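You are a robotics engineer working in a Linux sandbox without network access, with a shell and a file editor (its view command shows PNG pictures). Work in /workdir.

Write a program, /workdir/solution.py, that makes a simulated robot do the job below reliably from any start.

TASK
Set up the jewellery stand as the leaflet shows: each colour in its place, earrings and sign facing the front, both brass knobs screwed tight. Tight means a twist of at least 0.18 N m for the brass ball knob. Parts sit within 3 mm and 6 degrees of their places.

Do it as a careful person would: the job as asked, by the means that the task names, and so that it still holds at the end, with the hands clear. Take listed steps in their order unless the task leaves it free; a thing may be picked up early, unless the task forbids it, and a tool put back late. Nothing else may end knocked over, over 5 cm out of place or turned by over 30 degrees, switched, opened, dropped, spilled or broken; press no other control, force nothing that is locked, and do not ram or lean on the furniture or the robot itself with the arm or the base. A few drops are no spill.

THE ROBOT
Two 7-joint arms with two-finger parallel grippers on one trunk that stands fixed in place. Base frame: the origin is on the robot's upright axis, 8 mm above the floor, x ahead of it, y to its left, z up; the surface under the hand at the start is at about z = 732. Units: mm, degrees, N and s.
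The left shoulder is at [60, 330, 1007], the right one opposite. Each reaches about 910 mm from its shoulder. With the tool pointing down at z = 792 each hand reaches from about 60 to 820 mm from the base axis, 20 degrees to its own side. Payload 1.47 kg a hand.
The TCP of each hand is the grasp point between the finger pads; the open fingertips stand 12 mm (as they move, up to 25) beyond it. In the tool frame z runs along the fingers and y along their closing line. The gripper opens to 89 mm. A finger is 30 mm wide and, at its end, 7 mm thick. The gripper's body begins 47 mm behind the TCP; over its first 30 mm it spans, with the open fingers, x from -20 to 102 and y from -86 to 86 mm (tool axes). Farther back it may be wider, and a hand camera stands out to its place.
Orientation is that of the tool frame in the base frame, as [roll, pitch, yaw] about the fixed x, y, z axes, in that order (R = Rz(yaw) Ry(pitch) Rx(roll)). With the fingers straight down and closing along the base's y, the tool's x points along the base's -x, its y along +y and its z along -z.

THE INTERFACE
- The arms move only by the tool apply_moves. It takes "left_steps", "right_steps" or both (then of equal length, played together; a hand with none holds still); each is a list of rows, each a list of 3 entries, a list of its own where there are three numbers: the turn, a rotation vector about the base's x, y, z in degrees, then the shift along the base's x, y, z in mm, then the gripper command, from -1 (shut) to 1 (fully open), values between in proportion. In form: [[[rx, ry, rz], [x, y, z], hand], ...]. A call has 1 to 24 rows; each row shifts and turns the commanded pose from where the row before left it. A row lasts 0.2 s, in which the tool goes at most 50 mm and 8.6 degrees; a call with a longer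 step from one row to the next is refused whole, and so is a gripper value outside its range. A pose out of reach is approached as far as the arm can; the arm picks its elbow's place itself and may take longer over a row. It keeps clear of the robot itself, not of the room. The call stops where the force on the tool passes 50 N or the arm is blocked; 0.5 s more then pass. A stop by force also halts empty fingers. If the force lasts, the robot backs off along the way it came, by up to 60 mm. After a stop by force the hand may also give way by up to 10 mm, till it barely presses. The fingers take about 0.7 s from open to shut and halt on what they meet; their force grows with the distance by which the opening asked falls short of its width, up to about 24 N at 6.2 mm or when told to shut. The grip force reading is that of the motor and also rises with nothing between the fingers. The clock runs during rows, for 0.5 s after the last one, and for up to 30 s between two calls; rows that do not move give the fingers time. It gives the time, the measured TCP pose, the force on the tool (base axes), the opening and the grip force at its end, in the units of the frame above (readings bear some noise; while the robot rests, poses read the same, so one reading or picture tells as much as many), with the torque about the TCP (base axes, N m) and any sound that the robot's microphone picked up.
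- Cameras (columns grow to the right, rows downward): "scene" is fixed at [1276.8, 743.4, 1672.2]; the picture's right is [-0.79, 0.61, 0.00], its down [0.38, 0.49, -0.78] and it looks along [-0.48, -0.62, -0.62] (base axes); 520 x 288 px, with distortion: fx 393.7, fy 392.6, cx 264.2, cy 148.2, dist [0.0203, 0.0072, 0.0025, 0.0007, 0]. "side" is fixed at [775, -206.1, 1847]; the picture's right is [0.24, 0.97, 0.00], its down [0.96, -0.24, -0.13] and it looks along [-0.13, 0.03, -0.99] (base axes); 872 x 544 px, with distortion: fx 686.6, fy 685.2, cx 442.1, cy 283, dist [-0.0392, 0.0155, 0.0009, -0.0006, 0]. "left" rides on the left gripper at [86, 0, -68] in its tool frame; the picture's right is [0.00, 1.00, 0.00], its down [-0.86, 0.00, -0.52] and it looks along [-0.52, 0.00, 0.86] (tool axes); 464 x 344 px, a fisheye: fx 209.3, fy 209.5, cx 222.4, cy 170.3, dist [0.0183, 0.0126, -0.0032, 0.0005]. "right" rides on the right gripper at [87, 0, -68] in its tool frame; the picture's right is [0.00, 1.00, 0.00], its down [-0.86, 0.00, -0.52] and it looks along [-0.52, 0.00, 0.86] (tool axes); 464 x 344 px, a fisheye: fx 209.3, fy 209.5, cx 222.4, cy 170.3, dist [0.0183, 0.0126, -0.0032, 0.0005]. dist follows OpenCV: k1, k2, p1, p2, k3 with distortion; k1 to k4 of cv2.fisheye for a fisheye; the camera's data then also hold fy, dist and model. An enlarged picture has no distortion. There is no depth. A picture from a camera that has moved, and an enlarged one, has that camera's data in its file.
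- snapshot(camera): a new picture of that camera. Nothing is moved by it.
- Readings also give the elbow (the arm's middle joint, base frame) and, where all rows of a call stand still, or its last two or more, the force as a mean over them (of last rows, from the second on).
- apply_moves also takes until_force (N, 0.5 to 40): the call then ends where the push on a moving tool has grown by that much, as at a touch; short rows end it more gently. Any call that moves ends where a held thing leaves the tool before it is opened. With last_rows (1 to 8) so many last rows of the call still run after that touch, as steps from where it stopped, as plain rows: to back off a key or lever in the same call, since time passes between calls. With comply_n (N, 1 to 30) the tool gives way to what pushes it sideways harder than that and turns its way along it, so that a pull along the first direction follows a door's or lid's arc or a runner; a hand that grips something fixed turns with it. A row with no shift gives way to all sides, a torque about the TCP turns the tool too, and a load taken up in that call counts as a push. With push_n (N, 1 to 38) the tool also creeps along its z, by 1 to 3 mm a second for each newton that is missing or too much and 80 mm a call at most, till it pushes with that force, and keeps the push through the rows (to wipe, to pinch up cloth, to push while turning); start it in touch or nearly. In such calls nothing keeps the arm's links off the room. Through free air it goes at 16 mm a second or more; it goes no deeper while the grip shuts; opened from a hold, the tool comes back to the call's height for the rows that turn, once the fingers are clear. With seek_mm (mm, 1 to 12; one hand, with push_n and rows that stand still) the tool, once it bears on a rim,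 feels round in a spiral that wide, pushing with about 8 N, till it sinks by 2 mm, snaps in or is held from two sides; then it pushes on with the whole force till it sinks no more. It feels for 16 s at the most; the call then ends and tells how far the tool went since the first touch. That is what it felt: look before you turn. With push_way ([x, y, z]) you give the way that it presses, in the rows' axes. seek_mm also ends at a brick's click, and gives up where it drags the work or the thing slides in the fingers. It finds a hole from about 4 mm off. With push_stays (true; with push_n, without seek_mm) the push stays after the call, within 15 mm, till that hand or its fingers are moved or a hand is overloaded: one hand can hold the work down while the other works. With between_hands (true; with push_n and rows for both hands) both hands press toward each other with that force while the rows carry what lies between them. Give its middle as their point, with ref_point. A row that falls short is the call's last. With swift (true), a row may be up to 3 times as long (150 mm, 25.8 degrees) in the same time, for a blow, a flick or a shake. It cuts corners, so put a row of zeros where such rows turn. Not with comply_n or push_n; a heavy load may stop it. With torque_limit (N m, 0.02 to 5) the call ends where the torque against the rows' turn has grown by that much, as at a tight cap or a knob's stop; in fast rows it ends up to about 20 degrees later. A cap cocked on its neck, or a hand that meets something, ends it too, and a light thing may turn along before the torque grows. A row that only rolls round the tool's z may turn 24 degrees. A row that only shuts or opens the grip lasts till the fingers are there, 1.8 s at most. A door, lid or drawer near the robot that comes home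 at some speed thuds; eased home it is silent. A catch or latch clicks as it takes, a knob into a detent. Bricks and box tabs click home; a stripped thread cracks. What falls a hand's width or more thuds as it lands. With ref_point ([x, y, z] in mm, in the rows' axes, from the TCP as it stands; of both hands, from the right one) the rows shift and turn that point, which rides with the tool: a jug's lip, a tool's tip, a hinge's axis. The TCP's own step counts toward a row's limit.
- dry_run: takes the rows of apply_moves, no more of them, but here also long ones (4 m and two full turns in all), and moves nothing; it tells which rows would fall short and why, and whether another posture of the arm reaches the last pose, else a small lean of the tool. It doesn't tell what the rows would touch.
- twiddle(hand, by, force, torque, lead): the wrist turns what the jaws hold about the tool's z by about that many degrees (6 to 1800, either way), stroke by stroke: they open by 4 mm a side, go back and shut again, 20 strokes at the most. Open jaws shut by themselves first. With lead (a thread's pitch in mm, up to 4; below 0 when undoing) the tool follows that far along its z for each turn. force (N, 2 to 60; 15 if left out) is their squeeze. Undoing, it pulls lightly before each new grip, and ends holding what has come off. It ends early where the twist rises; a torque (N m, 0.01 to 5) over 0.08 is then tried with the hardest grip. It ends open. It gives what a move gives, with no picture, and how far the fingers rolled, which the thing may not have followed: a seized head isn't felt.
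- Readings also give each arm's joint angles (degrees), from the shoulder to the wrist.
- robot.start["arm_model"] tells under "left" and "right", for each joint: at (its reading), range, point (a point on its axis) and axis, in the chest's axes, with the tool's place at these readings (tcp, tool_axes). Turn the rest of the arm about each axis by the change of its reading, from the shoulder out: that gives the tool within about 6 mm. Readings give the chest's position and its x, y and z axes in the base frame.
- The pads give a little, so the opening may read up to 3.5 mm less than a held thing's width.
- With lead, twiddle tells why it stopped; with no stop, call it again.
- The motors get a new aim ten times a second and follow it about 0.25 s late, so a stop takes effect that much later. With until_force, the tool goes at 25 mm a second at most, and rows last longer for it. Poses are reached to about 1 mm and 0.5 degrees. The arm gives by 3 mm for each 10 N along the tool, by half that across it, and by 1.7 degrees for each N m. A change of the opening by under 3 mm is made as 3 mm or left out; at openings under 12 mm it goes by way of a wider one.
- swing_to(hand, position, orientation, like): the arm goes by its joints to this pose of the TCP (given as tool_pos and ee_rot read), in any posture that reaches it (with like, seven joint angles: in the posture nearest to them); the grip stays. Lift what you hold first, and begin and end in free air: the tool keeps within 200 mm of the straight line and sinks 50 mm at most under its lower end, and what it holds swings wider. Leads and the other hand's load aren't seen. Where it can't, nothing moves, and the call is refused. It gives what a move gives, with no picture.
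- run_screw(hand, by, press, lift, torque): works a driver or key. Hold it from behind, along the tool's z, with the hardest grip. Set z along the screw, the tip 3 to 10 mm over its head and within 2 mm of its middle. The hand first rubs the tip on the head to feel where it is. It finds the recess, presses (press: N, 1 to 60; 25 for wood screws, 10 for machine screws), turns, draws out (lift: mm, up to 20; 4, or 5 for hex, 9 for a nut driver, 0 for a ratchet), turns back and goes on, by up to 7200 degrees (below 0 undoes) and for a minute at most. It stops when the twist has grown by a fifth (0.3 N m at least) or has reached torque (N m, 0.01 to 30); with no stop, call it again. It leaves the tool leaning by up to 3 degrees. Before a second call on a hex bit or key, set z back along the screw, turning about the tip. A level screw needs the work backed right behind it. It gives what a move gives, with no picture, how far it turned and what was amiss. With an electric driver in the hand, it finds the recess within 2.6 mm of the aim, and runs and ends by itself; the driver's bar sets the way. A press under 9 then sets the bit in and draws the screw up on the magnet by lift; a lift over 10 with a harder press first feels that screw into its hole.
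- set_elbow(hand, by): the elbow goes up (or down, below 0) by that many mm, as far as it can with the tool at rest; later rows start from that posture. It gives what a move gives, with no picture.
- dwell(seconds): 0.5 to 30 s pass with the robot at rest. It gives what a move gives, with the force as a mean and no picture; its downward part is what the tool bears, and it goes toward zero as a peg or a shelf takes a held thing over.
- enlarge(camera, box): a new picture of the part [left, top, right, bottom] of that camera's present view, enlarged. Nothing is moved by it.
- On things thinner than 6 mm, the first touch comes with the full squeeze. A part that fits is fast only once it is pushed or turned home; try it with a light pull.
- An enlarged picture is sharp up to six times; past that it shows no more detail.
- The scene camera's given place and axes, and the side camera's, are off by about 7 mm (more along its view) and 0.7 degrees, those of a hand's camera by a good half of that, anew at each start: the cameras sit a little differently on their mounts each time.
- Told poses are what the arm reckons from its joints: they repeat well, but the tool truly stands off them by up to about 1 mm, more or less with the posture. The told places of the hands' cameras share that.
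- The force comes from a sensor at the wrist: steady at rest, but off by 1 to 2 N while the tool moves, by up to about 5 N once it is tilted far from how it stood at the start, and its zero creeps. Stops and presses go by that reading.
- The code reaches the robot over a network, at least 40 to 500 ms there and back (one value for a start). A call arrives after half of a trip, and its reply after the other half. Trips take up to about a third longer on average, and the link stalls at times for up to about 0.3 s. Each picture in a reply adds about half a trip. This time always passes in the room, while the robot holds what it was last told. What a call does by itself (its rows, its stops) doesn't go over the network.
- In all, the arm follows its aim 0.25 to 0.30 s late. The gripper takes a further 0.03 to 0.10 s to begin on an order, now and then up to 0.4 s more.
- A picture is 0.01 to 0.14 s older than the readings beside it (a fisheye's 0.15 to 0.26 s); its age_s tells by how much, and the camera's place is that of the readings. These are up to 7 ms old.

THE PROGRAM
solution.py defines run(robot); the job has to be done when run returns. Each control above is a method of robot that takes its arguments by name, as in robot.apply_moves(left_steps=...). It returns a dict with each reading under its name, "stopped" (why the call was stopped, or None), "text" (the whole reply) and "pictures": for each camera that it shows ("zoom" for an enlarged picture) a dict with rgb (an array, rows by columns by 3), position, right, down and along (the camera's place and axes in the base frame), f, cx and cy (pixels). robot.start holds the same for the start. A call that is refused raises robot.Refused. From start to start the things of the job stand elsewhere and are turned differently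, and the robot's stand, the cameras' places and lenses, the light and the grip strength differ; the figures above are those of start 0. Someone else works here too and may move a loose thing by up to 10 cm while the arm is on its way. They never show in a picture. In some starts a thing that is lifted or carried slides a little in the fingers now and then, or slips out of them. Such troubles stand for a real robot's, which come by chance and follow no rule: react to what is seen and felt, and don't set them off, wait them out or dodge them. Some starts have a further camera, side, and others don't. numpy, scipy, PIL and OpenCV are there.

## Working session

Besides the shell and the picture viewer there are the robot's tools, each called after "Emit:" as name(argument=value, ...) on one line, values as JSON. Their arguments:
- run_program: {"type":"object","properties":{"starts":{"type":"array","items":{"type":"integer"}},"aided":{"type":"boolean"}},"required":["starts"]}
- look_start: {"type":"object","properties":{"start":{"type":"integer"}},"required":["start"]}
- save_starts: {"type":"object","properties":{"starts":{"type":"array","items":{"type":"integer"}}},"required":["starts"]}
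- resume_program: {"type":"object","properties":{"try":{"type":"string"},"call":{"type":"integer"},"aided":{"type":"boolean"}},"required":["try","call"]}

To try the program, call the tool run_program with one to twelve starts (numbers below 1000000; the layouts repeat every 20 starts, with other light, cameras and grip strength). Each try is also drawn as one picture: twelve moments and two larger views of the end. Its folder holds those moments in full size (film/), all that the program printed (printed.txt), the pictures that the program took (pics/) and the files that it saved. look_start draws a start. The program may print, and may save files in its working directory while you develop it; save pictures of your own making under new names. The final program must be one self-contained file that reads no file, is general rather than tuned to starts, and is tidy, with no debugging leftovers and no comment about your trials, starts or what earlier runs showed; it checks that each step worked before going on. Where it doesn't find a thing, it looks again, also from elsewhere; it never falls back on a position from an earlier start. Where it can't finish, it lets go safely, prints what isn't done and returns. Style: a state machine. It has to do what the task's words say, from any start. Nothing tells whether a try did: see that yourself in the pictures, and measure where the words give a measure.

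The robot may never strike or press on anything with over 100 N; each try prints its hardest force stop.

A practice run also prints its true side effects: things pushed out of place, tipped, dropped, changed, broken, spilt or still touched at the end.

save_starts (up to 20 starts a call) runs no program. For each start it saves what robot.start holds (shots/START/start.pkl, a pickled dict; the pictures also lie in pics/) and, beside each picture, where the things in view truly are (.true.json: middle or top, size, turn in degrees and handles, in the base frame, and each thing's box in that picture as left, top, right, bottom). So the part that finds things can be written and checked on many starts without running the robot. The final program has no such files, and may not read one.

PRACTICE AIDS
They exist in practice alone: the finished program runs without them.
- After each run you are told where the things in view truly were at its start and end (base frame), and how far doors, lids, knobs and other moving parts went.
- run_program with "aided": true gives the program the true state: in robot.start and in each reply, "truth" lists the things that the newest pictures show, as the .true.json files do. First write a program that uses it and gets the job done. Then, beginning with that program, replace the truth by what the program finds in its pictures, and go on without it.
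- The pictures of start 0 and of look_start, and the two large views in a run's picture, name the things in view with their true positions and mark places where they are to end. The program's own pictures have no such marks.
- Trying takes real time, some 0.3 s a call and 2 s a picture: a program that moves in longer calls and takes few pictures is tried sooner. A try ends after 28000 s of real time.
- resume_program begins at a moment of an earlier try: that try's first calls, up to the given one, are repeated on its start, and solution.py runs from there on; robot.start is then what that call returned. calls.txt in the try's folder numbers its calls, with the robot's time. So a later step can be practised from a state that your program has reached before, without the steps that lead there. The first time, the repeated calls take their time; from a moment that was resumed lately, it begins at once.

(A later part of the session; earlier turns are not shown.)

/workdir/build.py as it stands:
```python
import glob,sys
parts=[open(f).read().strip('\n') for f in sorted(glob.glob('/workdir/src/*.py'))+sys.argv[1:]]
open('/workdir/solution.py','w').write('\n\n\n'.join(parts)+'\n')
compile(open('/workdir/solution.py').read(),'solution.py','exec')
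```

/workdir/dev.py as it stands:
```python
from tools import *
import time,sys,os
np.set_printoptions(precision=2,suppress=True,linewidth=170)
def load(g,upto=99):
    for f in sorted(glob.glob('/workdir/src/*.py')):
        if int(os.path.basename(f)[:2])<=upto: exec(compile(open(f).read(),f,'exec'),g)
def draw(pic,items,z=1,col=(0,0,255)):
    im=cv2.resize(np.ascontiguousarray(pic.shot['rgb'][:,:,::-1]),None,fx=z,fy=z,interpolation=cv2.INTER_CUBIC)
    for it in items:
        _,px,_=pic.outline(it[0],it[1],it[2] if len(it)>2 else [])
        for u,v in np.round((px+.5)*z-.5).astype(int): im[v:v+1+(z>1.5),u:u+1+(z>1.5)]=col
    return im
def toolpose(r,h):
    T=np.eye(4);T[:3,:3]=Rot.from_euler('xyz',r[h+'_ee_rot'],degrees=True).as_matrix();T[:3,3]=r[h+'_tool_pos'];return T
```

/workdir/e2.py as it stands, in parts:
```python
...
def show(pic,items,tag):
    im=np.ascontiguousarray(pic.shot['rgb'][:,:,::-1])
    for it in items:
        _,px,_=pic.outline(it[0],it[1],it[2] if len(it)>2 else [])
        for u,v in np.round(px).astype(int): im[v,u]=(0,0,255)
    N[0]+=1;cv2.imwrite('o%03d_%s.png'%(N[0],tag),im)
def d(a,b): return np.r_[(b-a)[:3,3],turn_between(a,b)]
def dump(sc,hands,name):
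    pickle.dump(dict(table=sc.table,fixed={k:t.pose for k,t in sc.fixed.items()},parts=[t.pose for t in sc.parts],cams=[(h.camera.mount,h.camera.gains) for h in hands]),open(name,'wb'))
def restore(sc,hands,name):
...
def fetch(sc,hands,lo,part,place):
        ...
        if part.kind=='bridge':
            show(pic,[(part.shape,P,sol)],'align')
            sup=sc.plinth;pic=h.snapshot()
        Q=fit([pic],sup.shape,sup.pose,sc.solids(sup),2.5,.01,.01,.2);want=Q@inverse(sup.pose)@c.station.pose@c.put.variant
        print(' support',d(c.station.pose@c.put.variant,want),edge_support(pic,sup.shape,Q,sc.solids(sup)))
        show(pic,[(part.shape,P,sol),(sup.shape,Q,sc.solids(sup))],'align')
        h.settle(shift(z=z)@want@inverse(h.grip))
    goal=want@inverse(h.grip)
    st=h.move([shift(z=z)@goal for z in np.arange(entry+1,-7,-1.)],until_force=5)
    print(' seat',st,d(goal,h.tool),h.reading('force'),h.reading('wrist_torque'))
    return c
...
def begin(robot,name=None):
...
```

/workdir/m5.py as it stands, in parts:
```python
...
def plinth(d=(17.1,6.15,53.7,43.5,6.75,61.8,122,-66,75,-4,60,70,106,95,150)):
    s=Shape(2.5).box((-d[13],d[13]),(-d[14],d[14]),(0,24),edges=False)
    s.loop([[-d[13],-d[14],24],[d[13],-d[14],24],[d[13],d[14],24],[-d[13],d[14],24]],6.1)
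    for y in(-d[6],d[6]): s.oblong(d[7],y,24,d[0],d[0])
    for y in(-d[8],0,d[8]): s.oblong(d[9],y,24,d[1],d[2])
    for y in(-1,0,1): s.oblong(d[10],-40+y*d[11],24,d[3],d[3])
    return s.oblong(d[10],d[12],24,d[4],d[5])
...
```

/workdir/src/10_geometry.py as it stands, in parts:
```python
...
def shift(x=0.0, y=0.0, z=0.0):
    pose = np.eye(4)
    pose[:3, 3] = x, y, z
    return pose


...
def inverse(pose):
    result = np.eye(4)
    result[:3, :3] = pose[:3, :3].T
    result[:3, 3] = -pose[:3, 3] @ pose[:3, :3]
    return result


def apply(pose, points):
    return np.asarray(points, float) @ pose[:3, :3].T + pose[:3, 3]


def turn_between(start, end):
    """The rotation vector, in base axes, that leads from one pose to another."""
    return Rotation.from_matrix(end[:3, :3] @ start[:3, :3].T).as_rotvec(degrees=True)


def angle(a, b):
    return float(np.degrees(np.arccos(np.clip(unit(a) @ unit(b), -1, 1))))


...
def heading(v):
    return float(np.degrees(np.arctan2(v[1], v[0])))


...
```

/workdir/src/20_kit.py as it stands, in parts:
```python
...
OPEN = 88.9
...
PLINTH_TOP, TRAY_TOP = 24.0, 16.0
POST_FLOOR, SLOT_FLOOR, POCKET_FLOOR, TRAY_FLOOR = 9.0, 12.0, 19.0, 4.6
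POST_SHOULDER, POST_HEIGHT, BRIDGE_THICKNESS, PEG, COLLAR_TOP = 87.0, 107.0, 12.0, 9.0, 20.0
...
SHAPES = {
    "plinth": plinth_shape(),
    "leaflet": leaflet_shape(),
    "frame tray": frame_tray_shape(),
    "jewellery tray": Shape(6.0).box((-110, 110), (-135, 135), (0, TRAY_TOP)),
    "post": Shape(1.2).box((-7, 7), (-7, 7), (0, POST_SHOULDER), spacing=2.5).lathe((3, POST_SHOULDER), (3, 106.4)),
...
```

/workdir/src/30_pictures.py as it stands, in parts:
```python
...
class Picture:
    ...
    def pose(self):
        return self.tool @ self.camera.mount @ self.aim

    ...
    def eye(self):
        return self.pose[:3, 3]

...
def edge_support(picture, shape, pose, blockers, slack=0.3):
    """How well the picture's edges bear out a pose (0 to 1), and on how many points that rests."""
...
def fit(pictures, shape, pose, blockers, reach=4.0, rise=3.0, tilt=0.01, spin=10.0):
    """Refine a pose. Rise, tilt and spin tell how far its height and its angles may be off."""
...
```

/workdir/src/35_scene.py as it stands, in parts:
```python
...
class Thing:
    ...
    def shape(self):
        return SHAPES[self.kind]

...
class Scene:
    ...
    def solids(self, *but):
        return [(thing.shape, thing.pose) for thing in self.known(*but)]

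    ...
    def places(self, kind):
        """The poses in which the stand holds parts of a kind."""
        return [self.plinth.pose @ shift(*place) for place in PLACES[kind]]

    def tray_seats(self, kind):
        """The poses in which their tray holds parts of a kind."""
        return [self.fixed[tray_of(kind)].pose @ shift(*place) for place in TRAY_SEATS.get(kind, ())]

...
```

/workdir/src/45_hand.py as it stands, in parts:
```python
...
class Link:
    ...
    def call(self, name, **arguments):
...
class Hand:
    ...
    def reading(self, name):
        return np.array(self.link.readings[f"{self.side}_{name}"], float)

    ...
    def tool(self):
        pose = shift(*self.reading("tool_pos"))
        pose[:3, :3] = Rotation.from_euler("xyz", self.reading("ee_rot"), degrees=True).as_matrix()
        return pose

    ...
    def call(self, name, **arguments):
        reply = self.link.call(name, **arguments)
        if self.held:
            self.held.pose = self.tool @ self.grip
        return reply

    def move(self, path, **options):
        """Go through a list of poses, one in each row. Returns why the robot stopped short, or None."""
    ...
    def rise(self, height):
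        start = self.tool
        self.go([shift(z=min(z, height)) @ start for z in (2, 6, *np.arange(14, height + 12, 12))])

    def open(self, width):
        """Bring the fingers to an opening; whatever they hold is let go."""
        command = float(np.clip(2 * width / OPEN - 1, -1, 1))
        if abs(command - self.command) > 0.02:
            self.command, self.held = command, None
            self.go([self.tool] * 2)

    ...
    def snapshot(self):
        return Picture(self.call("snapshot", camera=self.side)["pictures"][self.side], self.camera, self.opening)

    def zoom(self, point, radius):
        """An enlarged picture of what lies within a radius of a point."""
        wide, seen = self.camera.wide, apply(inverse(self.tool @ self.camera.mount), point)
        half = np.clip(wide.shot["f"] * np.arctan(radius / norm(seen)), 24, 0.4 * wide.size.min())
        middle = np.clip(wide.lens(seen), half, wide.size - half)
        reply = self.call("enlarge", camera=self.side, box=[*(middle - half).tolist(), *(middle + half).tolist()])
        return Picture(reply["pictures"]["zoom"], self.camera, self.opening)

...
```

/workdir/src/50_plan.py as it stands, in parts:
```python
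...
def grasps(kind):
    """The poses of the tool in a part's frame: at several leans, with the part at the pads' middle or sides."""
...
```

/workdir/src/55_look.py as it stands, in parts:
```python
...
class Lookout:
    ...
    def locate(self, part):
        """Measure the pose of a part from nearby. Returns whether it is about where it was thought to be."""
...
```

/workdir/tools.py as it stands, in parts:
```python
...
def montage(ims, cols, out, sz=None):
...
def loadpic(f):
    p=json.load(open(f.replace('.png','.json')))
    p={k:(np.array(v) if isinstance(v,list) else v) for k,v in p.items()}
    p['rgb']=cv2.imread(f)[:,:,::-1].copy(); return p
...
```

Emit:
run_program(starts=[0])

```text
start 0: the program ran to its end; ended at 190 s after 88 calls; force stops 0; side effects: none; picture: runs/014_start0/film.png
truly, at the start (base frame, mm): cream display plinth middle [666.0, -87.0, 744.0], turned 88.0 degrees; square brass post middle [579.0, -564.0, 790.0], turned 88.0 degrees; square brass post middle [581.0, -504.0, 790.0], turned 88.0 degrees; walnut bridge middle [711.0, -453.0, 762.0], turned 88.0 degrees; grey ring cone middle [517.0, -538.0, 758.0], turned -50.0 degrees; wide gold ring middle [648.0, 195.0, 752.0], turned 88.0 degrees; pink earring card middle [590.0, 333.0, 769.0], turned 88.0 degrees; green brooch pad middle [724.0, 241.0, 759.0], turned 88.0 degrees; grey ring cone middle [653.0, -263.0, 758.0], turned -92.0 degrees; wide red ring middle [650.0, 247.0, 752.0], turned 88.0 degrees; blue earring card middle [584.0, 157.0, 769.0], turned 88.0 degrees; purple brooch pad middle [727.0, 326.0, 759.0], turned 88.0 degrees; grey ring cone middle [491.0, -395.0, 742.0], turned 37.0 degrees; wide teal ring middle [632.0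, 96.0, 736.0], turned 16.0 degrees; yellow earring card middle [587.0, 245.0, 769.0], turned 88.0 degrees; orange brooch pad middle [721.0, 156.0, 759.0], turned 88.0 degrees
truly, at the end (base frame, mm): cream display plinth middle [666.0, -87.0, 744.0], turned 88.0 degrees; square brass post middle [596.0, -207.0, 796.0], turned 88.0 degrees; square brass post middle [605.0, 37.0, 796.0], turned 89.0 degrees; walnut bridge middle [711.0, -453.0, 762.0], turned 88.0 degrees; grey ring cone middle [517.0, -538.0, 758.0], turned -50.0 degrees; wide gold ring middle [648.0, 195.0, 752.0], turned 88.0 degrees; pink earring card middle [590.0, 333.0, 769.0], turned 88.0 degrees; green brooch pad middle [724.0, 241.0, 759.0], turned 88.0 degrees; grey ring cone middle [653.0, -263.0, 758.0], turned -92.0 degrees; wide red ring middle [650.0, 247.0, 752.0], turned 88.0 degrees; blue earring card middle [584.0, 157.0, 769.0], turned 88.0 degrees; purple brooch pad middle [727.0, 326.0, 759.0], turned 88.0 degrees; grey ring cone middle [491.0, -395.0, 742.0], turned 37.0 degrees; wide teal ring middle [632.0, 96.0, 736.0], turned 16.0 degrees; yellow earring card middle [587.0, 245.0, 769.0], turned 88.0 degrees; orange brooch pad middle [721.0, 156.0, 759.0], turned 88.0 degrees
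== gold post True [-1.37 -0.85 -0.18 -0.4   0.65  0.79]
right cost 0.1 True lean 0 30 30
 hover [ 0.39  0.38 -0.    0.    0.   -1.54] 0.84
 down None [ 0.23 -0.1   0.37  0.22  0.23  0.31]
 width 14.0 24.1 [ 0.1 -0.1 -0.1] [ 0.33 -0.2   0.67  0.12  0.23  0.31]
 lifted 14.0 [ 0.3  0.  -0.8]
 inhand [-1.14 -0.21  0.    0.3   1.03  1.11] 0.84 free [-0.73  0.04 -1.63 -0.04 -0.59 -0.13] 0.86
 support [-0.71  0.17  0.    0.    0.   -0.05] (0.7704988688894736, 108)
 inhand [ 0.2  -0.11 -0.   -0.24 -0.2   0.68] 0.86 free [-0.78  0.1  -1.76  0.   -0.63 -0.56] 0.87
 support [-0.67  0.4   0.    0.    0.   -0.05] (0.7296567824292554, 104)
 seat stopped in row 10 (right hand): the force on the tool changed by as much as was asked; the commanded pose now lies on the row's line, as far along as the tool got [-0.15 -0.19 11.98  0.22 -0.12  0.13] [-0.3 -0.4 -0.1] [-0.03  0.02  0.01]
 after [-1.28  0.07  9.66 -0.15 -0.29  1.77] 0.64
== gold post True [-0.28 -0.36  0.5  -0.13  0.12 -4.65]
right cost 0.0 True lean 0 30 30
 hover [ 0.51  0.35 -0.    0.    0.    2.15] 0.81
 down None [ 0.29 -0.25  0.33 -0.17  0.14 -0.16]
 width 14.0 23.5 [ 0.2 -0.2  0.2] [-0.51  0.55 -1.07 -0.07  0.14 -0.17]
 lifted 14.0 [ 0.  -0.1 -0.8]
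 inhand [-0.47  0.47  0.   -0.01  0.74  0.21] 0.88 free [-0.75  0.   -1.69 -0.06 -0.66  0.01] 0.88
 support [-0.34 -0.17  0.    0.    0.   -0.  ] (0.8025202365255415, 108)
 inhand [-0.29 -0.45  0.   -0.11  0.58  1.19] 0.82 free [-1.    0.07 -2.29 -0.04 -0.81 -0.34] 0.84
 support [-0.43 -0.44 -0.    0.    0.    0.04] (0.7914343242393149, 101)
 seat stopped in row 8 (right hand): the force on the tool changed by as much as was asked; the commanded pose now lies on the row's line, as far along as the tool got [ 0.12  0.51 13.24  0.09 -0.23 -0.47] [-0.3 -0.4 -0.1] [-0.01  0.04  0.01]
 after [-1.27 -0.51 11.87 -0.26  0.33  0.68] 0.60
/workdir/runs/014_start0 True
```

```bash
cd /workdir && cat > mo.py <<'E'
from tools import *
import sys
fs=[f for a in sys.argv[3:] for f in sorted(glob.glob(a))]
ims=[]
for f in fs:
    im=cv2.imread(f);z=int(sys.argv[2]);im=cv2.resize(im,(z,int(z*im.shape[0]/im.shape[1])),interpolation=cv2.INTER_AREA)
    cv2.putText(im,f.split('/')[-1][:-4],(2,12),0,.45,(255,0,0),1);ims.append(im)
montage(ims,int(sys.argv[1]),'v/a.png')
E
python3 mo.py 3 464 'runs/014_start0/o00[134678]*'; tail -22 runs/014_start0/calls.txt | cut -c1-200
```

```text
67 157.6 s apply_moves
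68 160.3 s apply_moves
69 160.6 s enlarge
70 163.8 s apply_moves
71 165.0 s apply_moves
72 166.2 s apply_moves
73 167.5 s apply_moves
74 169.1 s apply_moves
75 170.8 s apply_moves
76 174.7 s apply_moves
77 175.0 s enlarge
78 176.5 s apply_moves
79 177.7 s apply_moves
80 178.9 s apply_moves
81 179.2 s enlarge
82 180.7 s apply_moves
83 182.0 s apply_moves
84 183.2 s apply_moves
85 185.6 s apply_moves
86 187.3 s apply_moves
87 189.4 s apply_moves
88 189.7 s enlarge
```

View /workdir/v/a.png

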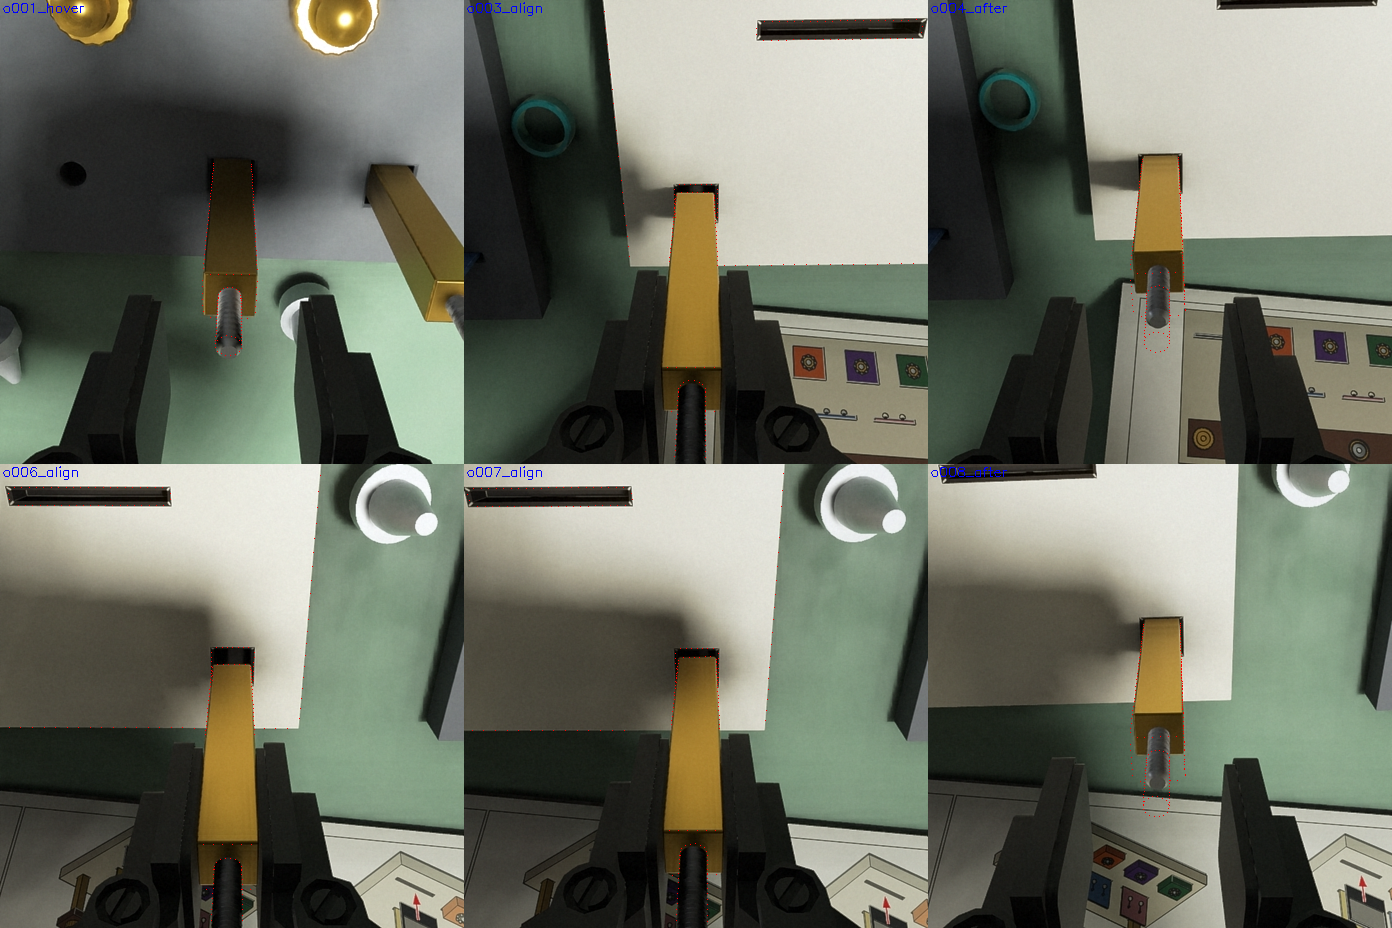

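```bash
cd /workdir && cat > e3.py <<'E'
def run(robot):
    link,sc,hands,lo=begin(robot,'/workdir/runs/014_start0/s.pkl');h=hands[1]
    h.rise(30);T=h.tool;c=T.copy()
    def go(tag,rows,**k):
        nonlocal c
        link.call('apply_moves',right_steps=[[[0,0,0],list(map(float,r)),h.command] for r in rows],**k);c=shift(*np.sum(rows,0))@c
        print(tag,d(c,h.tool).round(1))
    for i in range(4): go('zero',[[0,0,0]])
    for i in range(2): go('zero4',[[0,0,0]]*4)
    for i in range(4): h.command=(0,-.5)[i%2];go('grip',[[0,0,0]])
    for i in range(5): go('tiny',[[.001,0,0]])
    for i in range(6): go('.3',[[.3,0,0]])
    for i in range(6): go('z10',[[0,0,10*(-1)**i]])
    for i in range(4): go('slow',[[0,0,1*(-1)**i]]*10)
    for i in range(3): go('zero',[[0,0,0]])
E
python3 build.py e2.py e3.py
```

```text
(no output)
```

Emit:
resume_program(try="014_start0", call=88)

```text
start 0: the program ran to its end; ended at 238 s after 37 calls; force stops 0; side effects: none; picture: runs/015_start0/film.png
truly, at the start (base frame, mm): cream display plinth middle [666.0, -87.0, 744.0], turned 88.0 degrees; square brass post middle [579.0, -564.0, 790.0], turned 88.0 degrees; square brass post middle [581.0, -504.0, 790.0], turned 88.0 degrees; walnut bridge middle [711.0, -453.0, 762.0], turned 88.0 degrees; grey ring cone middle [517.0, -538.0, 758.0], turned -50.0 degrees; wide gold ring middle [648.0, 195.0, 752.0], turned 88.0 degrees; pink earring card middle [590.0, 333.0, 769.0], turned 88.0 degrees; green brooch pad middle [724.0, 241.0, 759.0], turned 88.0 degrees; grey ring cone middle [653.0, -263.0, 758.0], turned -92.0 degrees; wide red ring middle [650.0, 247.0, 752.0], turned 88.0 degrees; blue earring card middle [584.0, 157.0, 769.0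], turned 88.0 degrees; purple brooch pad middle [727.0, 326.0, 759.0], turned 88.0 degrees; grey ring cone middle [491.0, -395.0, 742.0], turned 37.0 degrees; wide teal ring middle [632.0, 96.0, 736.0], turned 16.0 degrees; yellow earring card middle [587.0, 245.0, 769.0], turned 88.0 degrees; orange brooch pad middle [721.0, 156.0, 759.0], turned 88.0 degrees
truly, at the end (base frame, mm): cream display plinth middle [666.0, -87.0, 744.0], turned 88.0 degrees; square brass post middle [596.0, -207.0, 796.0], turned 88.0 degrees; square brass post middle [605.0, 37.0, 796.0], turned 89.0 degrees; walnut bridge middle [711.0, -453.0, 762.0], turned 88.0 degrees; grey ring cone middle [517.0, -538.0, 758.0], turned -50.0 degrees; wide gold ring middle [648.0, 195.0, 752.0], turned 88.0 degrees; pink earring card middle [590.0, 333.0, 769.0], turned 88.0 degrees; green brooch pad middle [724.0, 241.0, 759.0], turned 88.0 degrees; grey ring cone middle [653.0, -263.0, 758.0], turned -92.0 degrees; wide red ring middle [650.0, 247.0, 752.0], turned 88.0 degrees; blue earring card middle [584.0, 157.0, 769.0], turned 88.0 degrees; purple brooch pad middle [727.0, 326.0, 759.0], turned 88.0 degrees; grey ring cone middle [491.0, -395.0, 742.0], turned 37.0 degrees; wide teal ring middle [632.0, 96.0, 736.0], turned 16.0 degrees; yellow earring card middle [587.0, 245.0, 769.0], turned 88.0 degrees; orange brooch pad middle [721.0, 156.0, 759.0], turned 88.0 degrees
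zero [ 0.  -0.3 -0.2  0.   0.   0. ]
zero [ 0.  -0.3 -0.1  0.   0.   0. ]
zero [ 0.  -0.3 -0.2  0.   0.   0. ]
zero [ 0.  -0.3 -0.1  0.   0.   0. ]
zero4 [ 0.  -0.3 -0.2  0.   0.   0. ]
zero4 [ 0.  -0.3 -0.1  0.   0.   0. ]
grip [ 0.  -0.3 -0.1  0.   0.   0. ]
grip [ 0.  -0.3 -0.1  0.   0.   0. ]
grip [ 0.  -0.4 -0.1 -0.  -0.   0.5]
grip [ 0.  -0.4 -0.1 -0.  -0.   0.5]
tiny [-0.  -0.4 -0.1 -0.  -0.   0.5]
tiny [-0.  -0.4 -0.1 -0.  -0.   0.5]
tiny [-0.  -0.3 -0.1 -0.  -0.   0.5]
tiny [-0.  -0.3 -0.1 -0.  -0.   0.5]
tiny [-0.  -0.4 -0.1 -0.  -0.   0.5]
.3 [-0.3 -0.4 -0.1 -0.  -0.   0.5]
.3 [-0.6 -0.4 -0.1 -0.  -0.   0.5]
.3 [-0.9 -0.4 -0.1 -0.  -0.   0.5]
.3 [-0.3 -1.1 -0.6 -0.  -0.   0.5]
.3 [-0.  -0.3 -0.6 -0.  -0.   0.5]
.3 [-0.3 -0.3 -0.4 -0.  -0.   0.5]
z10 [-0.7 -0.6 -0.8 -0.  -0.   0.5]
z10 [ 0.1 -0.5 -0.5 -0.  -0.   0.5]
z10 [-0.7 -0.7 -0.4 -0.  -0.   0.5]
z10 [ 0.1 -0.8 -1.1  0.   0.1  0.5]
z10 [-0.4 -0.7 -0.3 -0.  -0.   0.5]
z10 [-0.2 -0.7 -1.2  0.   0.1  0.5]
slow [-0.3 -0.8 -0.5 -0.  -0.   0.5]
slow [-0.4 -0.9 -0.9 -0.  -0.   0.5]
slow [-0.1 -0.4 -0.2 -0.  -0.   0.5]
slow [-0.1 -0.9 -0.9 -0.  -0.   0.5]
zero [-0.  -0.9 -0.6 -0.  -0.   0.5]
zero [-0.  -0.9 -0.7 -0.  -0.   0.5]
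zero [-0.1 -0.9 -0.7 -0.  -0.   0.5]
```

```bash
cd /workdir
cat > e3.py <<'E'
def run(robot):
    link,sc,hands,lo=begin(robot,'/workdir/runs/014_start0/s.pkl');h=hands[1];h.command=-1.
    T=h.tool
    def rep(tag,st): print(tag,d(T,h.tool).round(1),h.reading('force'),h.reading('wrist_torque'),h.opening,link.readings['time'],(st or '')[:200])
    for off in ([0,0],[-.7,0],[-.7,1],[-3,0]):
        for k in (dict(push_n=8,comply_n=1),dict(push_n=8,seek_mm=3),dict(push_n=12)):
            h.move([shift(*off,5)@T,shift(*off,0)@T]);rep('at',None)
            st=h.move([h.tool]*15,**k);rep(str(k),st)
            if 'seek_mm' in k: print('   ',link.readings['text'][:300].split('\n')[0])
            h.rise(max(3,T[2,3]+4-h.tool[2,3]))
    show(h.zoom(h.tool[:3,3]-50*Z,70),[],'end')
E
python3 build.py e2.py e3.py
```

```text
(no output)
```

Emit:
resume_program(try="014_start0", call=84)

```text
start 0: the program ran to its end; ended at 308 s after 39 calls; force stops 0; side effects: jw post0 is still touched; picture: runs/016_start0/film.png
truly, at the start (base frame, mm): cream display plinth middle [666.0, -87.0, 744.0], turned 88.0 degrees; square brass post middle [579.0, -564.0, 790.0], turned 88.0 degrees; square brass post middle [581.0, -504.0, 790.0], turned 88.0 degrees; walnut bridge middle [711.0, -453.0, 762.0], turned 88.0 degrees; grey ring cone middle [517.0, -538.0, 758.0], turned -50.0 degrees; wide gold ring middle [648.0, 195.0, 752.0], turned 88.0 degrees; pink earring card middle [590.0, 333.0, 769.0], turned 88.0 degrees; green brooch pad middle [724.0, 241.0, 759.0], turned 88.0 degrees; grey ring cone middle [653.0, -263.0, 758.0], turned -92.0 degrees; wide red ring middle [650.0, 247.0, 752.0], turned 88.0 degrees; blue earring card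 middle [584.0, 157.0, 769.0], turned 88.0 degrees; purple brooch pad middle [727.0, 326.0, 759.0], turned 88.0 degrees; grey ring cone middle [491.0, -395.0, 742.0], turned 37.0 degrees; wide teal ring middle [632.0, 96.0, 736.0], turned 16.0 degrees; yellow earring card middle [587.0, 245.0, 769.0], turned 88.0 degrees; orange brooch pad middle [721.0, 156.0, 759.0], turned 88.0 degrees
truly, at the end (base frame, mm): cream display plinth middle [666.0, -87.0, 744.0], turned 88.0 degrees; square brass post middle [592.0, -208.0, 812.0], turned 87.0 degrees; square brass post middle [605.0, 37.0, 796.0], turned 89.0 degrees; walnut bridge middle [711.0, -453.0, 762.0], turned 88.0 degrees; grey ring cone middle [517.0, -538.0, 758.0], turned -50.0 degrees; wide gold ring middle [648.0, 195.0, 752.0], turned 88.0 degrees; pink earring card middle [590.0, 333.0, 769.0], turned 88.0 degrees; green brooch pad middle [724.0, 241.0, 759.0], turned 88.0 degrees; grey ring cone middle [653.0, -263.0, 758.0], turned -92.0 degrees; wide red ring middle [650.0, 247.0, 752.0], turned 88.0 degrees; blue earring card middle [584.0, 157.0, 769.0], turned 88.0 degrees; purple brooch pad middle [727.0, 326.0, 759.0], turned 88.0 degrees; grey ring cone middle [491.0, -395.0, 742.0], turned 37.0 degrees; wide teal ring middle [632.0, 96.0, 736.0], turned 16.0 degrees; yellow earring card middle [587.0, 245.0, 769.0], turned 88.0 degrees; orange brooch pad middle [721.0, 156.0, 759.0], turned 88.0 degrees
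at [ 0.3  0.3 -0.3  0.3 -0.2 -0.5] [ 0.2  0.  -0.7] [ 0.    0.03 -0.01] 14.0 185.4 
{'push_n': 8, 'comply_n': 1} [  0.6   0.4 -14.7   0.2   0.3   0.1] [-0.9  0.4  7.4] [-0.02  0.11  0.  ] 14.0 189.2 
at [-0.1 -0.3  0.1  0.2  0.3  0.1] [ 0.   0.  -0.6] [ 0.   -0.01  0.01] 14.0 192.1 
{'push_n': 8, 'seek_mm': 3} [  1.8   0.7 -16.    0.   -0.   -0.1] [-3.2 -0.6  8.8] [0.01 0.17 0.11] 14.0 210.4 
    time: 210.4
at [-0.1  0.7 -0.9  0.   0.1 -0. ] [ 0.2  0.  -0.8] [-0.01  0.02  0.  ] 14.0 213.3 
{'push_n': 12} [  2.5   0.5 -16.1   0.1  -0.1   0.1] [-3.4 -1.2 11.6] [-0.04  0.15  0.04] 14.0 217.2 
at [-0.3 -0.6  0.1  0.   0.1 -0. ] [ 0.1  0.1 -0.7] [-0.03  0.02  0.  ] 14.0 220.2 
{'push_n': 8, 'comply_n': 1} [  1.    0.  -16.4   0.1  -0.2   0. ] [-0.1 -0.1  6.4] [-0.01 -0.03  0.01] 14.0 224.0 
at [-0.3 -0.1 -0.2  0.1 -0.1  0. ] [ 0.1  0.1 -0.9] [-0.01  0.01  0.01] 14.0 226.9 
{'push_n': 8, 'seek_mm': 3} [  2.    0.6 -17.4   0.    0.1  -0.1] [-3.9 -0.1  7.6] [0.02 0.16 0.08] 14.0 245.4 
    time: 245.4
at [-0.6 -0.3  0.1  0.   0.2 -0.1] [ 0.   0.1 -0.6] [-0.02 -0.01  0.01] 14.0 248.3 
{'push_n': 12} [  1.3   0.4 -17.9   0.1  -0.2  -0.1] [-2.6 -1.1 11.8] [-0.05  0.13  0.01] 14.0 252.2 
at [-0.5  1.   0.6  0.1 -0.  -0.1] [ 0.   0.1 -0.9] [-0.03  0.    0.01] 14.0 255.1 
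{'push_n': 8, 'comply_n': 1} [  0.9   0.9 -17.8  -0.2  -0.2  -0. ] [ 0.1 -0.4  7.4] [0.   0.02 0.01] 14.0 258.9 
at [-1.   1.9  0.4 -0.1 -0.3 -0. ] [ 0.2 -0.1 -0.8] [0.01 0.02 0.  ] 14.0 261.8 
{'push_n': 8, 'seek_mm': 3} [  0.4   0.6 -18.1  -0.1  -0.2   0.6] [0.1 0.  0. ] [0.   0.01 0.01] 14.0 265.6 stopped in row 15 (right hand): it sank and bears again, or is held from two sides; the commanded pose is now the measured one
    time: 265.6
at [-0.6  0.8 -0.1 -0.1 -0.2  0.1] [ 0.   0.2 -0.8] [-0.02  0.    0.01] 14.0 268.5 
{'push_n': 12} [  1.1   0.6 -18.2  -0.   -0.4   0.1] [-3.7 -1.5 11.6] [-0.04  0.17  0.05] 14.0 272.3 
at [-3.3 -0.4  0.9  0.2  0.2  0.1] [ 0.1  0.  -0.7] [0.   0.01 0.01] 14.0 275.2 
{'push_n': 8, 'comply_n': 1} [-1.4  0.4 -5.6  0.2  0.2  0.1] [ 1.1 -0.1  6.5] [ 0.01 -0.04  0.01] 14.0 279.1 
at [-3.1 -0.7  0.4  0.2 -0.  -0.4] [ 0.1 -0.1 -0.6] [0.   0.   0.01] 14.0 281.8 
{'push_n': 8, 'seek_mm': 3} [-2.2  1.5 -7.2 -0.4 -0.4  0.7] [ 0.5 -3.   8.6] [-0.19  0.04  0.02] 14.0 299.7 
    time: 299.7
at [-2.9  0.   0.2 -0.2  0.1  0.2] [ 0.2  0.  -0.8] [0.   0.03 0.  ] 14.0 302.3 
{'push_n': 12} [ 0.3 -0.5 -8.1 -0.1 -0.5  0.2] [ 0.3 -1.1 10.9] [0.   0.06 0.02] 14.0 306.2
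```

```bash
cd /workdir && ls runs/014_start0/pics | tr '\n' ' ' | cut -c1-900; cat >> dev.py <<'E'
def offline(g,run,name='s.pkl'):
    s=int(run.split('start')[1].split('/')[0]);S=pickle.load(open(f'{run}/{name}','rb'));sc=g['Scene']();sc.table=S['table']
    for k,t in sc.fixed.items(): t.pose=S['fixed'][k]
    for t,p in zip(sc.parts,S['parts']): t.pose=p
    st=S.get('start') or pickle.load(open(f'shots/{s}/start.pkl','rb'))
    cams={h:g['Camera'](st['pictures'][h],toolpose(st,h)) for h in('left','right')}
    for c,m in zip(cams.values(),S['cams']): c.mount,c.gains=m
    return sc,cams,lambda n,h,w=88.9:g['Picture'](loadpic(glob.glob(f'{run}/pics/{n:03d}*.png')[0]),cams[h],w)
E
cat > m1.py <<'E'
from dev import *
load(globals())
sc,cams,pic=offline(globals(),'runs/014_start0')
def d(a,b): return np.r_[(b-a)[:3,3],turn_between(a,b)]
print(sc.table,sc.plinth.middle,[d(c.told,c.mount) for c in cams.values()])
print(open('runs/014_start0/calls.txt').read().count('enlarge'))
print(open(sorted(glob.glob('runs/014_start0/pics/*.json'))[-1]).read()[:700].replace('\n',''))
E
python3 m1.py
```

```text
000_left.json 000_left.png 000_right.json 000_right.png 000_scene.json 000_scene.png 000_side.json 000_side.png 010_zoom.json 010_zoom.png 014_zoom.json 014_zoom.png 015_left.json 015_left.png 022_zoom.json 022_zoom.png 025_zoom.json 025_zoom.png 026_right.json 026_right.png 031_zoom.json 031_zoom.png 033_zoom.json 033_zoom.png 037_zoom.json 037_zoom.png 040_zoom.json 040_zoom.png 042_zoom.json 042_zoom.png 045_zoom.json 045_zoom.png 048_zoom.json 048_zoom.png 051_zoom.json 051_zoom.png 055_zoom.json 055_zoom.png 065_zoom.json 065_zoom.png 069_zoom.json 069_zoom.png 078_zoom.json 078_zoom.png 081_zoom.json 081_zoom.png 084_zoom.json 084_zoom.png 087_zoom.json 087_zoom.png 097_zoom.json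 097_zoom.png 101_zoom.json 101_zoom.png 109_zoom.json 109_zoom.png 
732.2860253668993 [667.7  -86.82 744.29] [array([-0.75,  0.32,  5.3 , -0.28,  0.63, -0.05]), array([-1.79,  1.73, -7.2 ,  0.3 ,  0.47,  0.04])]
22
{"position": [681.2, -213.1, 952.2], "right": [-0.0681, -0.9976, -0.0077], "down": [-0.8633, 0.0551, 0.5018], "along": [-0.5001, 0.0408, -0.865], "f": 549.8, "cx": 232.7, "cy": 246.2, "age_s": 0.206}
```

```bash
cd /workdir && cat > m1.py <<'E'
from dev import *
load(globals())
sc,cams,pic=offline(globals(),'runs/014_start0')
def d(a,b): return np.r_[(b-a)[:3,3],turn_between(a,b)]
sc.parts[0].pose,sc.parts[1].pose=sc.tray_seats('post')[::-1]
for n,h,b in((15,'left',0),(26,'right',0),(31,'left',2),(33,'left',2),(37,'right',1),(40,'right',1),(42,'right',0),(45,'right',0),(48,'right',1),(55,'right',1),(65,'right',0),(69,'right',0),(78,'right',0),(87,'right',1),(97,'right',0),(101,'right',0),(109,'right',0)):
    p=pic(n,h,14 if n in(65,69,97,101) else 30 if n in(55,78,87,109) else 89);B=sc.boards[b];sol=sc.solids(B)
    if n in(65,69,97,101): sol.append((SHAPES['post'],p.tool@inverse(grasps('post')[0].pose)))
    if n in(78,109): sol+=[(SHAPES['post'],q) for q in sc.places('post')]
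    P=fit([p],B.shape,B.pose,sol,2.5,5,.01,1);Q=fit([p],B.shape,B.pose,sol,2.5,5,1,1)
    print(n,h,b,p.eye.round(),'az %.0f lean %.0f'%(heading(p.tool[:3,0]),angle(p.tool[:3,2],-Z)),d(B.pose,P)[[0,1,2,5]],d(B.pose,Q),'%.2f %d'%edge_support(p,B.shape,P,sol))
E
python3 m1.py
```

```text
15 left 0 [ 677.  288. 1183.] az -10 lean 20 [ 0.49  0.71  0.79 -0.04] [ 0.51  0.45  0.5  -0.1  -0.06 -0.04] 0.92 646
26 right 0 [ 673. -292. 1194.] az 10 lean 20 [ 0.71  0.14  0.66 -0.01] [ 0.7   0.17  0.61  0.03  0.04 -0.  ] 0.95 646
31 left 2 [ 744.  307. 1079.] az 26 lean 0 [ 0.15 -1.39  0.09 -0.02] [ 0.21 -1.48  0.    0.33  0.68 -0.  ] 0.79 162
33 left 2 [ 527.  184. 1078.] az -8 lean 30 [ 0.11 -1.71 -2.78  0.02] [ 0.09 -1.75 -2.66  0.05  0.09  0.03] 0.87 210
37 right 1 [ 751. -453. 1079.] az -12 lean 0 [-0.16 -0.38 -0.35  0.03] [-0.09 -0.39  0.2  -0.11 -0.46  0.03] 0.73 285
40 right 1 [ 518. -516. 1079.] az -12 lean 30 [-0.03 -0.59 -0.02  0.08] [ 0.04 -0.53  0.43 -0.39  0.58 -0.02] 0.78 284
42 right 0 [ 708. -194. 1083.] az -47 lean 0 [ 0.09  0.13  0.76 -0.09] [ 0.12  0.14  0.69  0.13 -0.14 -0.09] 0.99 646
45 right 0 [ 519.  -88. 1083.] az 22 lean 30 [-0.64  0.14  0.99  0.02] [-0.63  0.12  0.96  0.05 -0.03  0.04] 0.99 646
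48 right 1 [ 651. -464. 1006.] az 17 lean 0 [ 0.58 -0.46  1.57 -0.03] [ 0.65 -0.55  1.54  0.15  0.26 -0.1 ] 0.62 82
55 right 1 [ 667. -505.  941.] az 1 lean 1 [ 1.02 -0.27  1.54  0.12] [ 0.78 -0.33 -0.04 -0.22  0.96  0.12] 0.55 73
65 right 0 [691.  32. 929.] az -1 lean 0 [-0.34 -0.01  0.83 -0.03] [-0.2  -0.12  1.49 -0.03 -0.33 -0.07] 0.82 107
69 right 0 [689.  32. 921.] az -3 lean 1 [-0.12  0.17  1.11  0.02] [-0.03  0.07  1.67  0.02 -0.33 -0.05] 0.81 102
78 right 0 [688.  31. 960.] az -3 lean 1 [-0.75  0.44  0.04 -0.06] [-0.78  0.45 -0.09 -0.01  0.07 -0.06] 0.88 81
87 right 1 [ 665. -572.  941.] az -4 lean 0 [ 1.29 -0.12  2.04 -0.01] [ 1.29 -0.16  2.02  0.21  0.25 -0.06] 0.75 67
97 right 0 [ 681. -211.  926.] az -2 lean 0 [-0.15 -0.13  0.32 -0.02] [-0.03 -0.06  0.88  0.01 -0.3   0.01] 0.82 108
101 right 0 [ 679. -212.  919.] az -2 lean 1 [-0.09 -0.34  0.6  -0.02] [ 0.13 -0.22  1.47  0.08 -0.41 -0.01] 0.82 101
109 right 0 [ 679. -215.  959.] az -4 lean 1 [-0.66 -0.31 -0.4   0.08] [-0.42 -0.2   0.63  0.07 -0.4   0.11] 0.92 81
```

```bash
cd /workdir
sed -i 's/^POST_FLOOR, SLOT_FLOOR, POCKET_FLOOR, TRAY_FLOOR = 9.0/POST_FLOOR, SLOT_FLOOR, POCKET_FLOOR, TRAY_FLOOR = 10.6/' src/20_kit.py
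python3 - <<'E'
s=open('e2.py').read()
s=s.replace("st=h.move([shift(z=z)@goal for z in np.arange(entry+1,-7,-1.)],until_force=5)","st=h.move([h.tool]*int(8+entry/2.5),push_n=6,comply_n=1,push_way=[0,0,-1])")
s=s.replace("pickle.dump(dict(","print('dump at',hands[0].link.readings['time']);pickle.dump(dict(")
open('e2.py','w').write(s)
E
cat > e3.py <<'E'
def run(robot):
    link,sc,hands,lo=begin(robot,'/workdir/runs/014_start0/s.pkl');h=hands[1];h.command=2*30/OPEN-1
    for i in (0,1):
        sc.parts[i].pose=sc.places('post')[i];lo.locate(sc.parts[i]);print(d(sc.places('post')[i],sc.parts[i].pose))
    part=sc.parts[2];c=fetch(sc,hands,lo,part,sc.places('bridge')[0])
    show(h.snapshot(),[],'end')
    dump(sc,hands,'s.pkl')
E
python3 build.py e2.py e3.py
```

```text
(no output)
```

Emit:
resume_program(try="014_start0", call=88)

```text
start 0: the program ran to its end; ended at 253 s after 38 calls; force stops 0; side effects: jw bridge is still touched; picture: runs/017_start0/film.png
truly, at the start (base frame, mm): cream display plinth middle [666.0, -87.0, 744.0], turned 88.0 degrees; square brass post middle [579.0, -564.0, 790.0], turned 88.0 degrees; square brass post middle [581.0, -504.0, 790.0], turned 88.0 degrees; walnut bridge middle [711.0, -453.0, 762.0], turned 88.0 degrees; grey ring cone middle [517.0, -538.0, 758.0], turned -50.0 degrees; wide gold ring middle [648.0, 195.0, 752.0], turned 88.0 degrees; pink earring card middle [590.0, 333.0, 769.0], turned 88.0 degrees; green brooch pad middle [724.0, 241.0, 759.0], turned 88.0 degrees; grey ring cone middle [653.0, -263.0, 758.0], turned -92.0 degrees; wide red ring middle [650.0, 247.0, 752.0], turned 88.0 degrees; blue earring card middle [584.0, 157.0, 769.0], turned 88.0 degrees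; purple brooch pad middle [727.0, 326.0, 759.0], turned 88.0 degrees; grey ring cone middle [491.0, -395.0, 742.0], turned 37.0 degrees; wide teal ring middle [632.0, 96.0, 736.0], turned 16.0 degrees; yellow earring card middle [587.0, 245.0, 769.0], turned 88.0 degrees; orange brooch pad middle [721.0, 156.0, 759.0], turned 88.0 degrees
truly, at the end (base frame, mm): cream display plinth middle [666.0, -87.0, 744.0], turned 88.0 degrees; square brass post middle [597.0, -207.0, 796.0], turned 88.0 degrees; square brass post middle [606.0, 37.0, 796.0], turned 89.0 degrees; walnut bridge middle [602.0, -84.0, 834.0], turned -92.0 degrees; grey ring cone middle [517.0, -538.0, 758.0], turned -50.0 degrees; wide gold ring middle [648.0, 195.0, 752.0], turned 88.0 degrees; pink earring card middle [590.0, 333.0, 769.0], turned 88.0 degrees; green brooch pad middle [724.0, 241.0, 759.0], turned 88.0 degrees; grey ring cone middle [653.0, -263.0, 758.0], turned -92.0 degrees; wide red ring middle [650.0, 247.0, 752.0], turned 88.0 degrees; blue earring card middle [584.0, 157.0, 769.0], turned 88.0 degrees; purple brooch pad middle [727.0, 326.0, 759.0], turned 88.0 degrees; grey ring cone middle [491.0, -395.0, 742.0], turned 37.0 degrees; wide teal ring middle [632.0, 96.0, 736.0], turned 16.0 degrees; yellow earring card middle [587.0, 245.0, 769.0], turned 88.0 degrees; orange brooch pad middle [721.0, 156.0, 759.0], turned 88.0 degrees
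[-1.03  0.43  0.58  0.08 -0.06  0.67]
[-2.87 -2.01 -0.42 -1.46  1.04  1.95]
== walnut bridge True [ 0.13  1.49 -0.53  0.13  0.12  0.2 ]
right cost 0.6 True lean 0 58 58
 hover [ 0.44 -1.06  0.   -0.   -0.   -0.15] 0.89
 down None [-0.25  0.07 -0.18 -0.02  0.14 -0.02]
 width 42.1 23.4 [ 0.4  0.1 -0.1] [-0.05 -0.13 -0.18 -0.33 -0.25 -0.02]
 lifted 42.1 [ 0.2 -0.2 -1.2]
 inhand [-0.13 -0.49  0.   -0.24 -1.13 -0.07] 0.70 free [ 0.12  0.01  0.14 -0.06 -0.98  0.01] 0.69
 support [-1.21  0.27  0.    0.    0.   -0.09] (0.9481714975852602, 439)
 inhand [-0.2  -0.05  0.    0.1   0.2  -0.01] 0.69 free [ 0.27  0.18  0.51 -0.23 -1.82  0.02] 0.72
 support [-0.87  0.38 -0.    0.   -0.   -0.1 ] (0.9409271378479156, 445)
 seat None [ 1.85  0.74 -0.98  0.16 -0.2   0.04] [-0.5 -0.7  5.3] [ 0.09 -0.02 -0.01]
dump at 252.2
```

```bash
cd /workdir && python3 mo.py 3 464 'runs/017_start0/o00[146]*'
```

```text
(no output)
```

View /workdir/v/a.png

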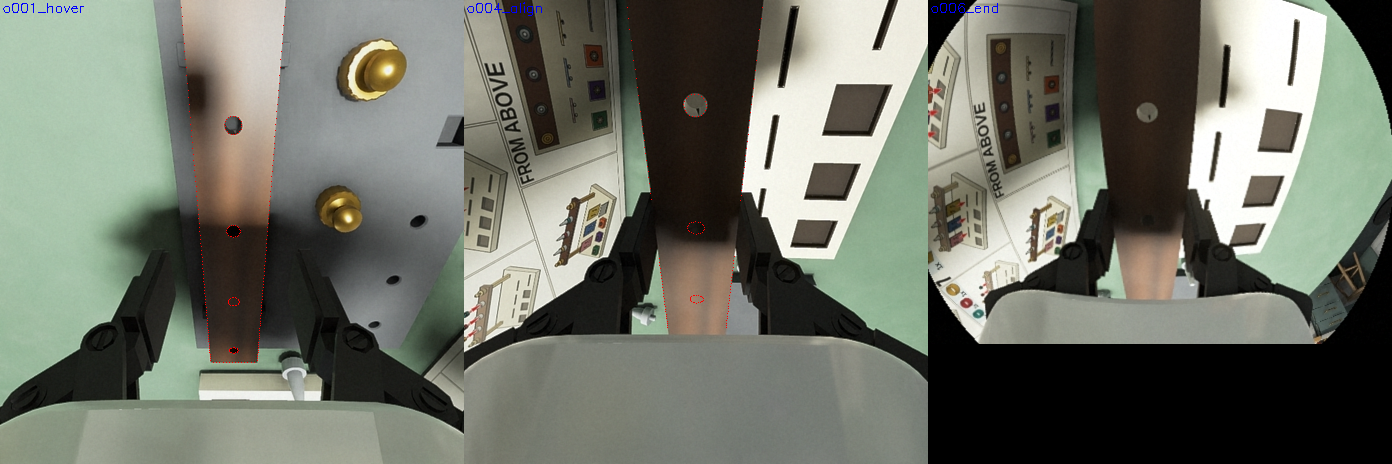

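```bash
cd /workdir && tail -1 runs/017_start0/calls.txt; cat > e3.py <<'E'
def run(robot):
    link,sc,hands,lo=begin(robot,'/workdir/runs/017_start0/s.pkl');h=hands[1];h.command=-1
    h.open(58);h.rise(45)
    b=sc.parts[2];o=b.pose;lo.locate(b);print(d(o,b.pose),apply(inverse(sc.plinth.pose),b.pose[:3,3]))
    for i in (0,1): sc.parts[i].pose=sc.places('post')[i]
    part=sc.parts[3];c=fetch(sc,hands,lo,part,sc.places('knob')[1]);h=c.hand
    print('knob z',apply(inverse(sc.plinth.pose),part.pose[:3,3]))
    show(h.zoom(part.middle,30),[(part.shape,part.pose)],'seated')
    dump(sc,hands,'s.pkl')
    T=h.tool
    for i in range(4):
        r=link.call('twiddle',hand=h.side,by=720,force=20,torque=.25,lead=1.5)
        print(d(T,h.tool),r['stopped'],[l for l in r['text'].split('\n') if not l.startswith(('left','right','chest'))],r.keys() if i==0 else '')
        pic=h.zoom(part.middle,30);P=fit([pic],part.shape,part.pose,[],4,3,1,1);part.pose=P;print('knob z',apply(inverse(sc.plinth.pose),part.pose[:3,3]))
        show(pic,[(part.shape,part.pose)],'tw')
E
python3 build.py e2.py e3.py
```

```text
126 252.5 s snapshot
```

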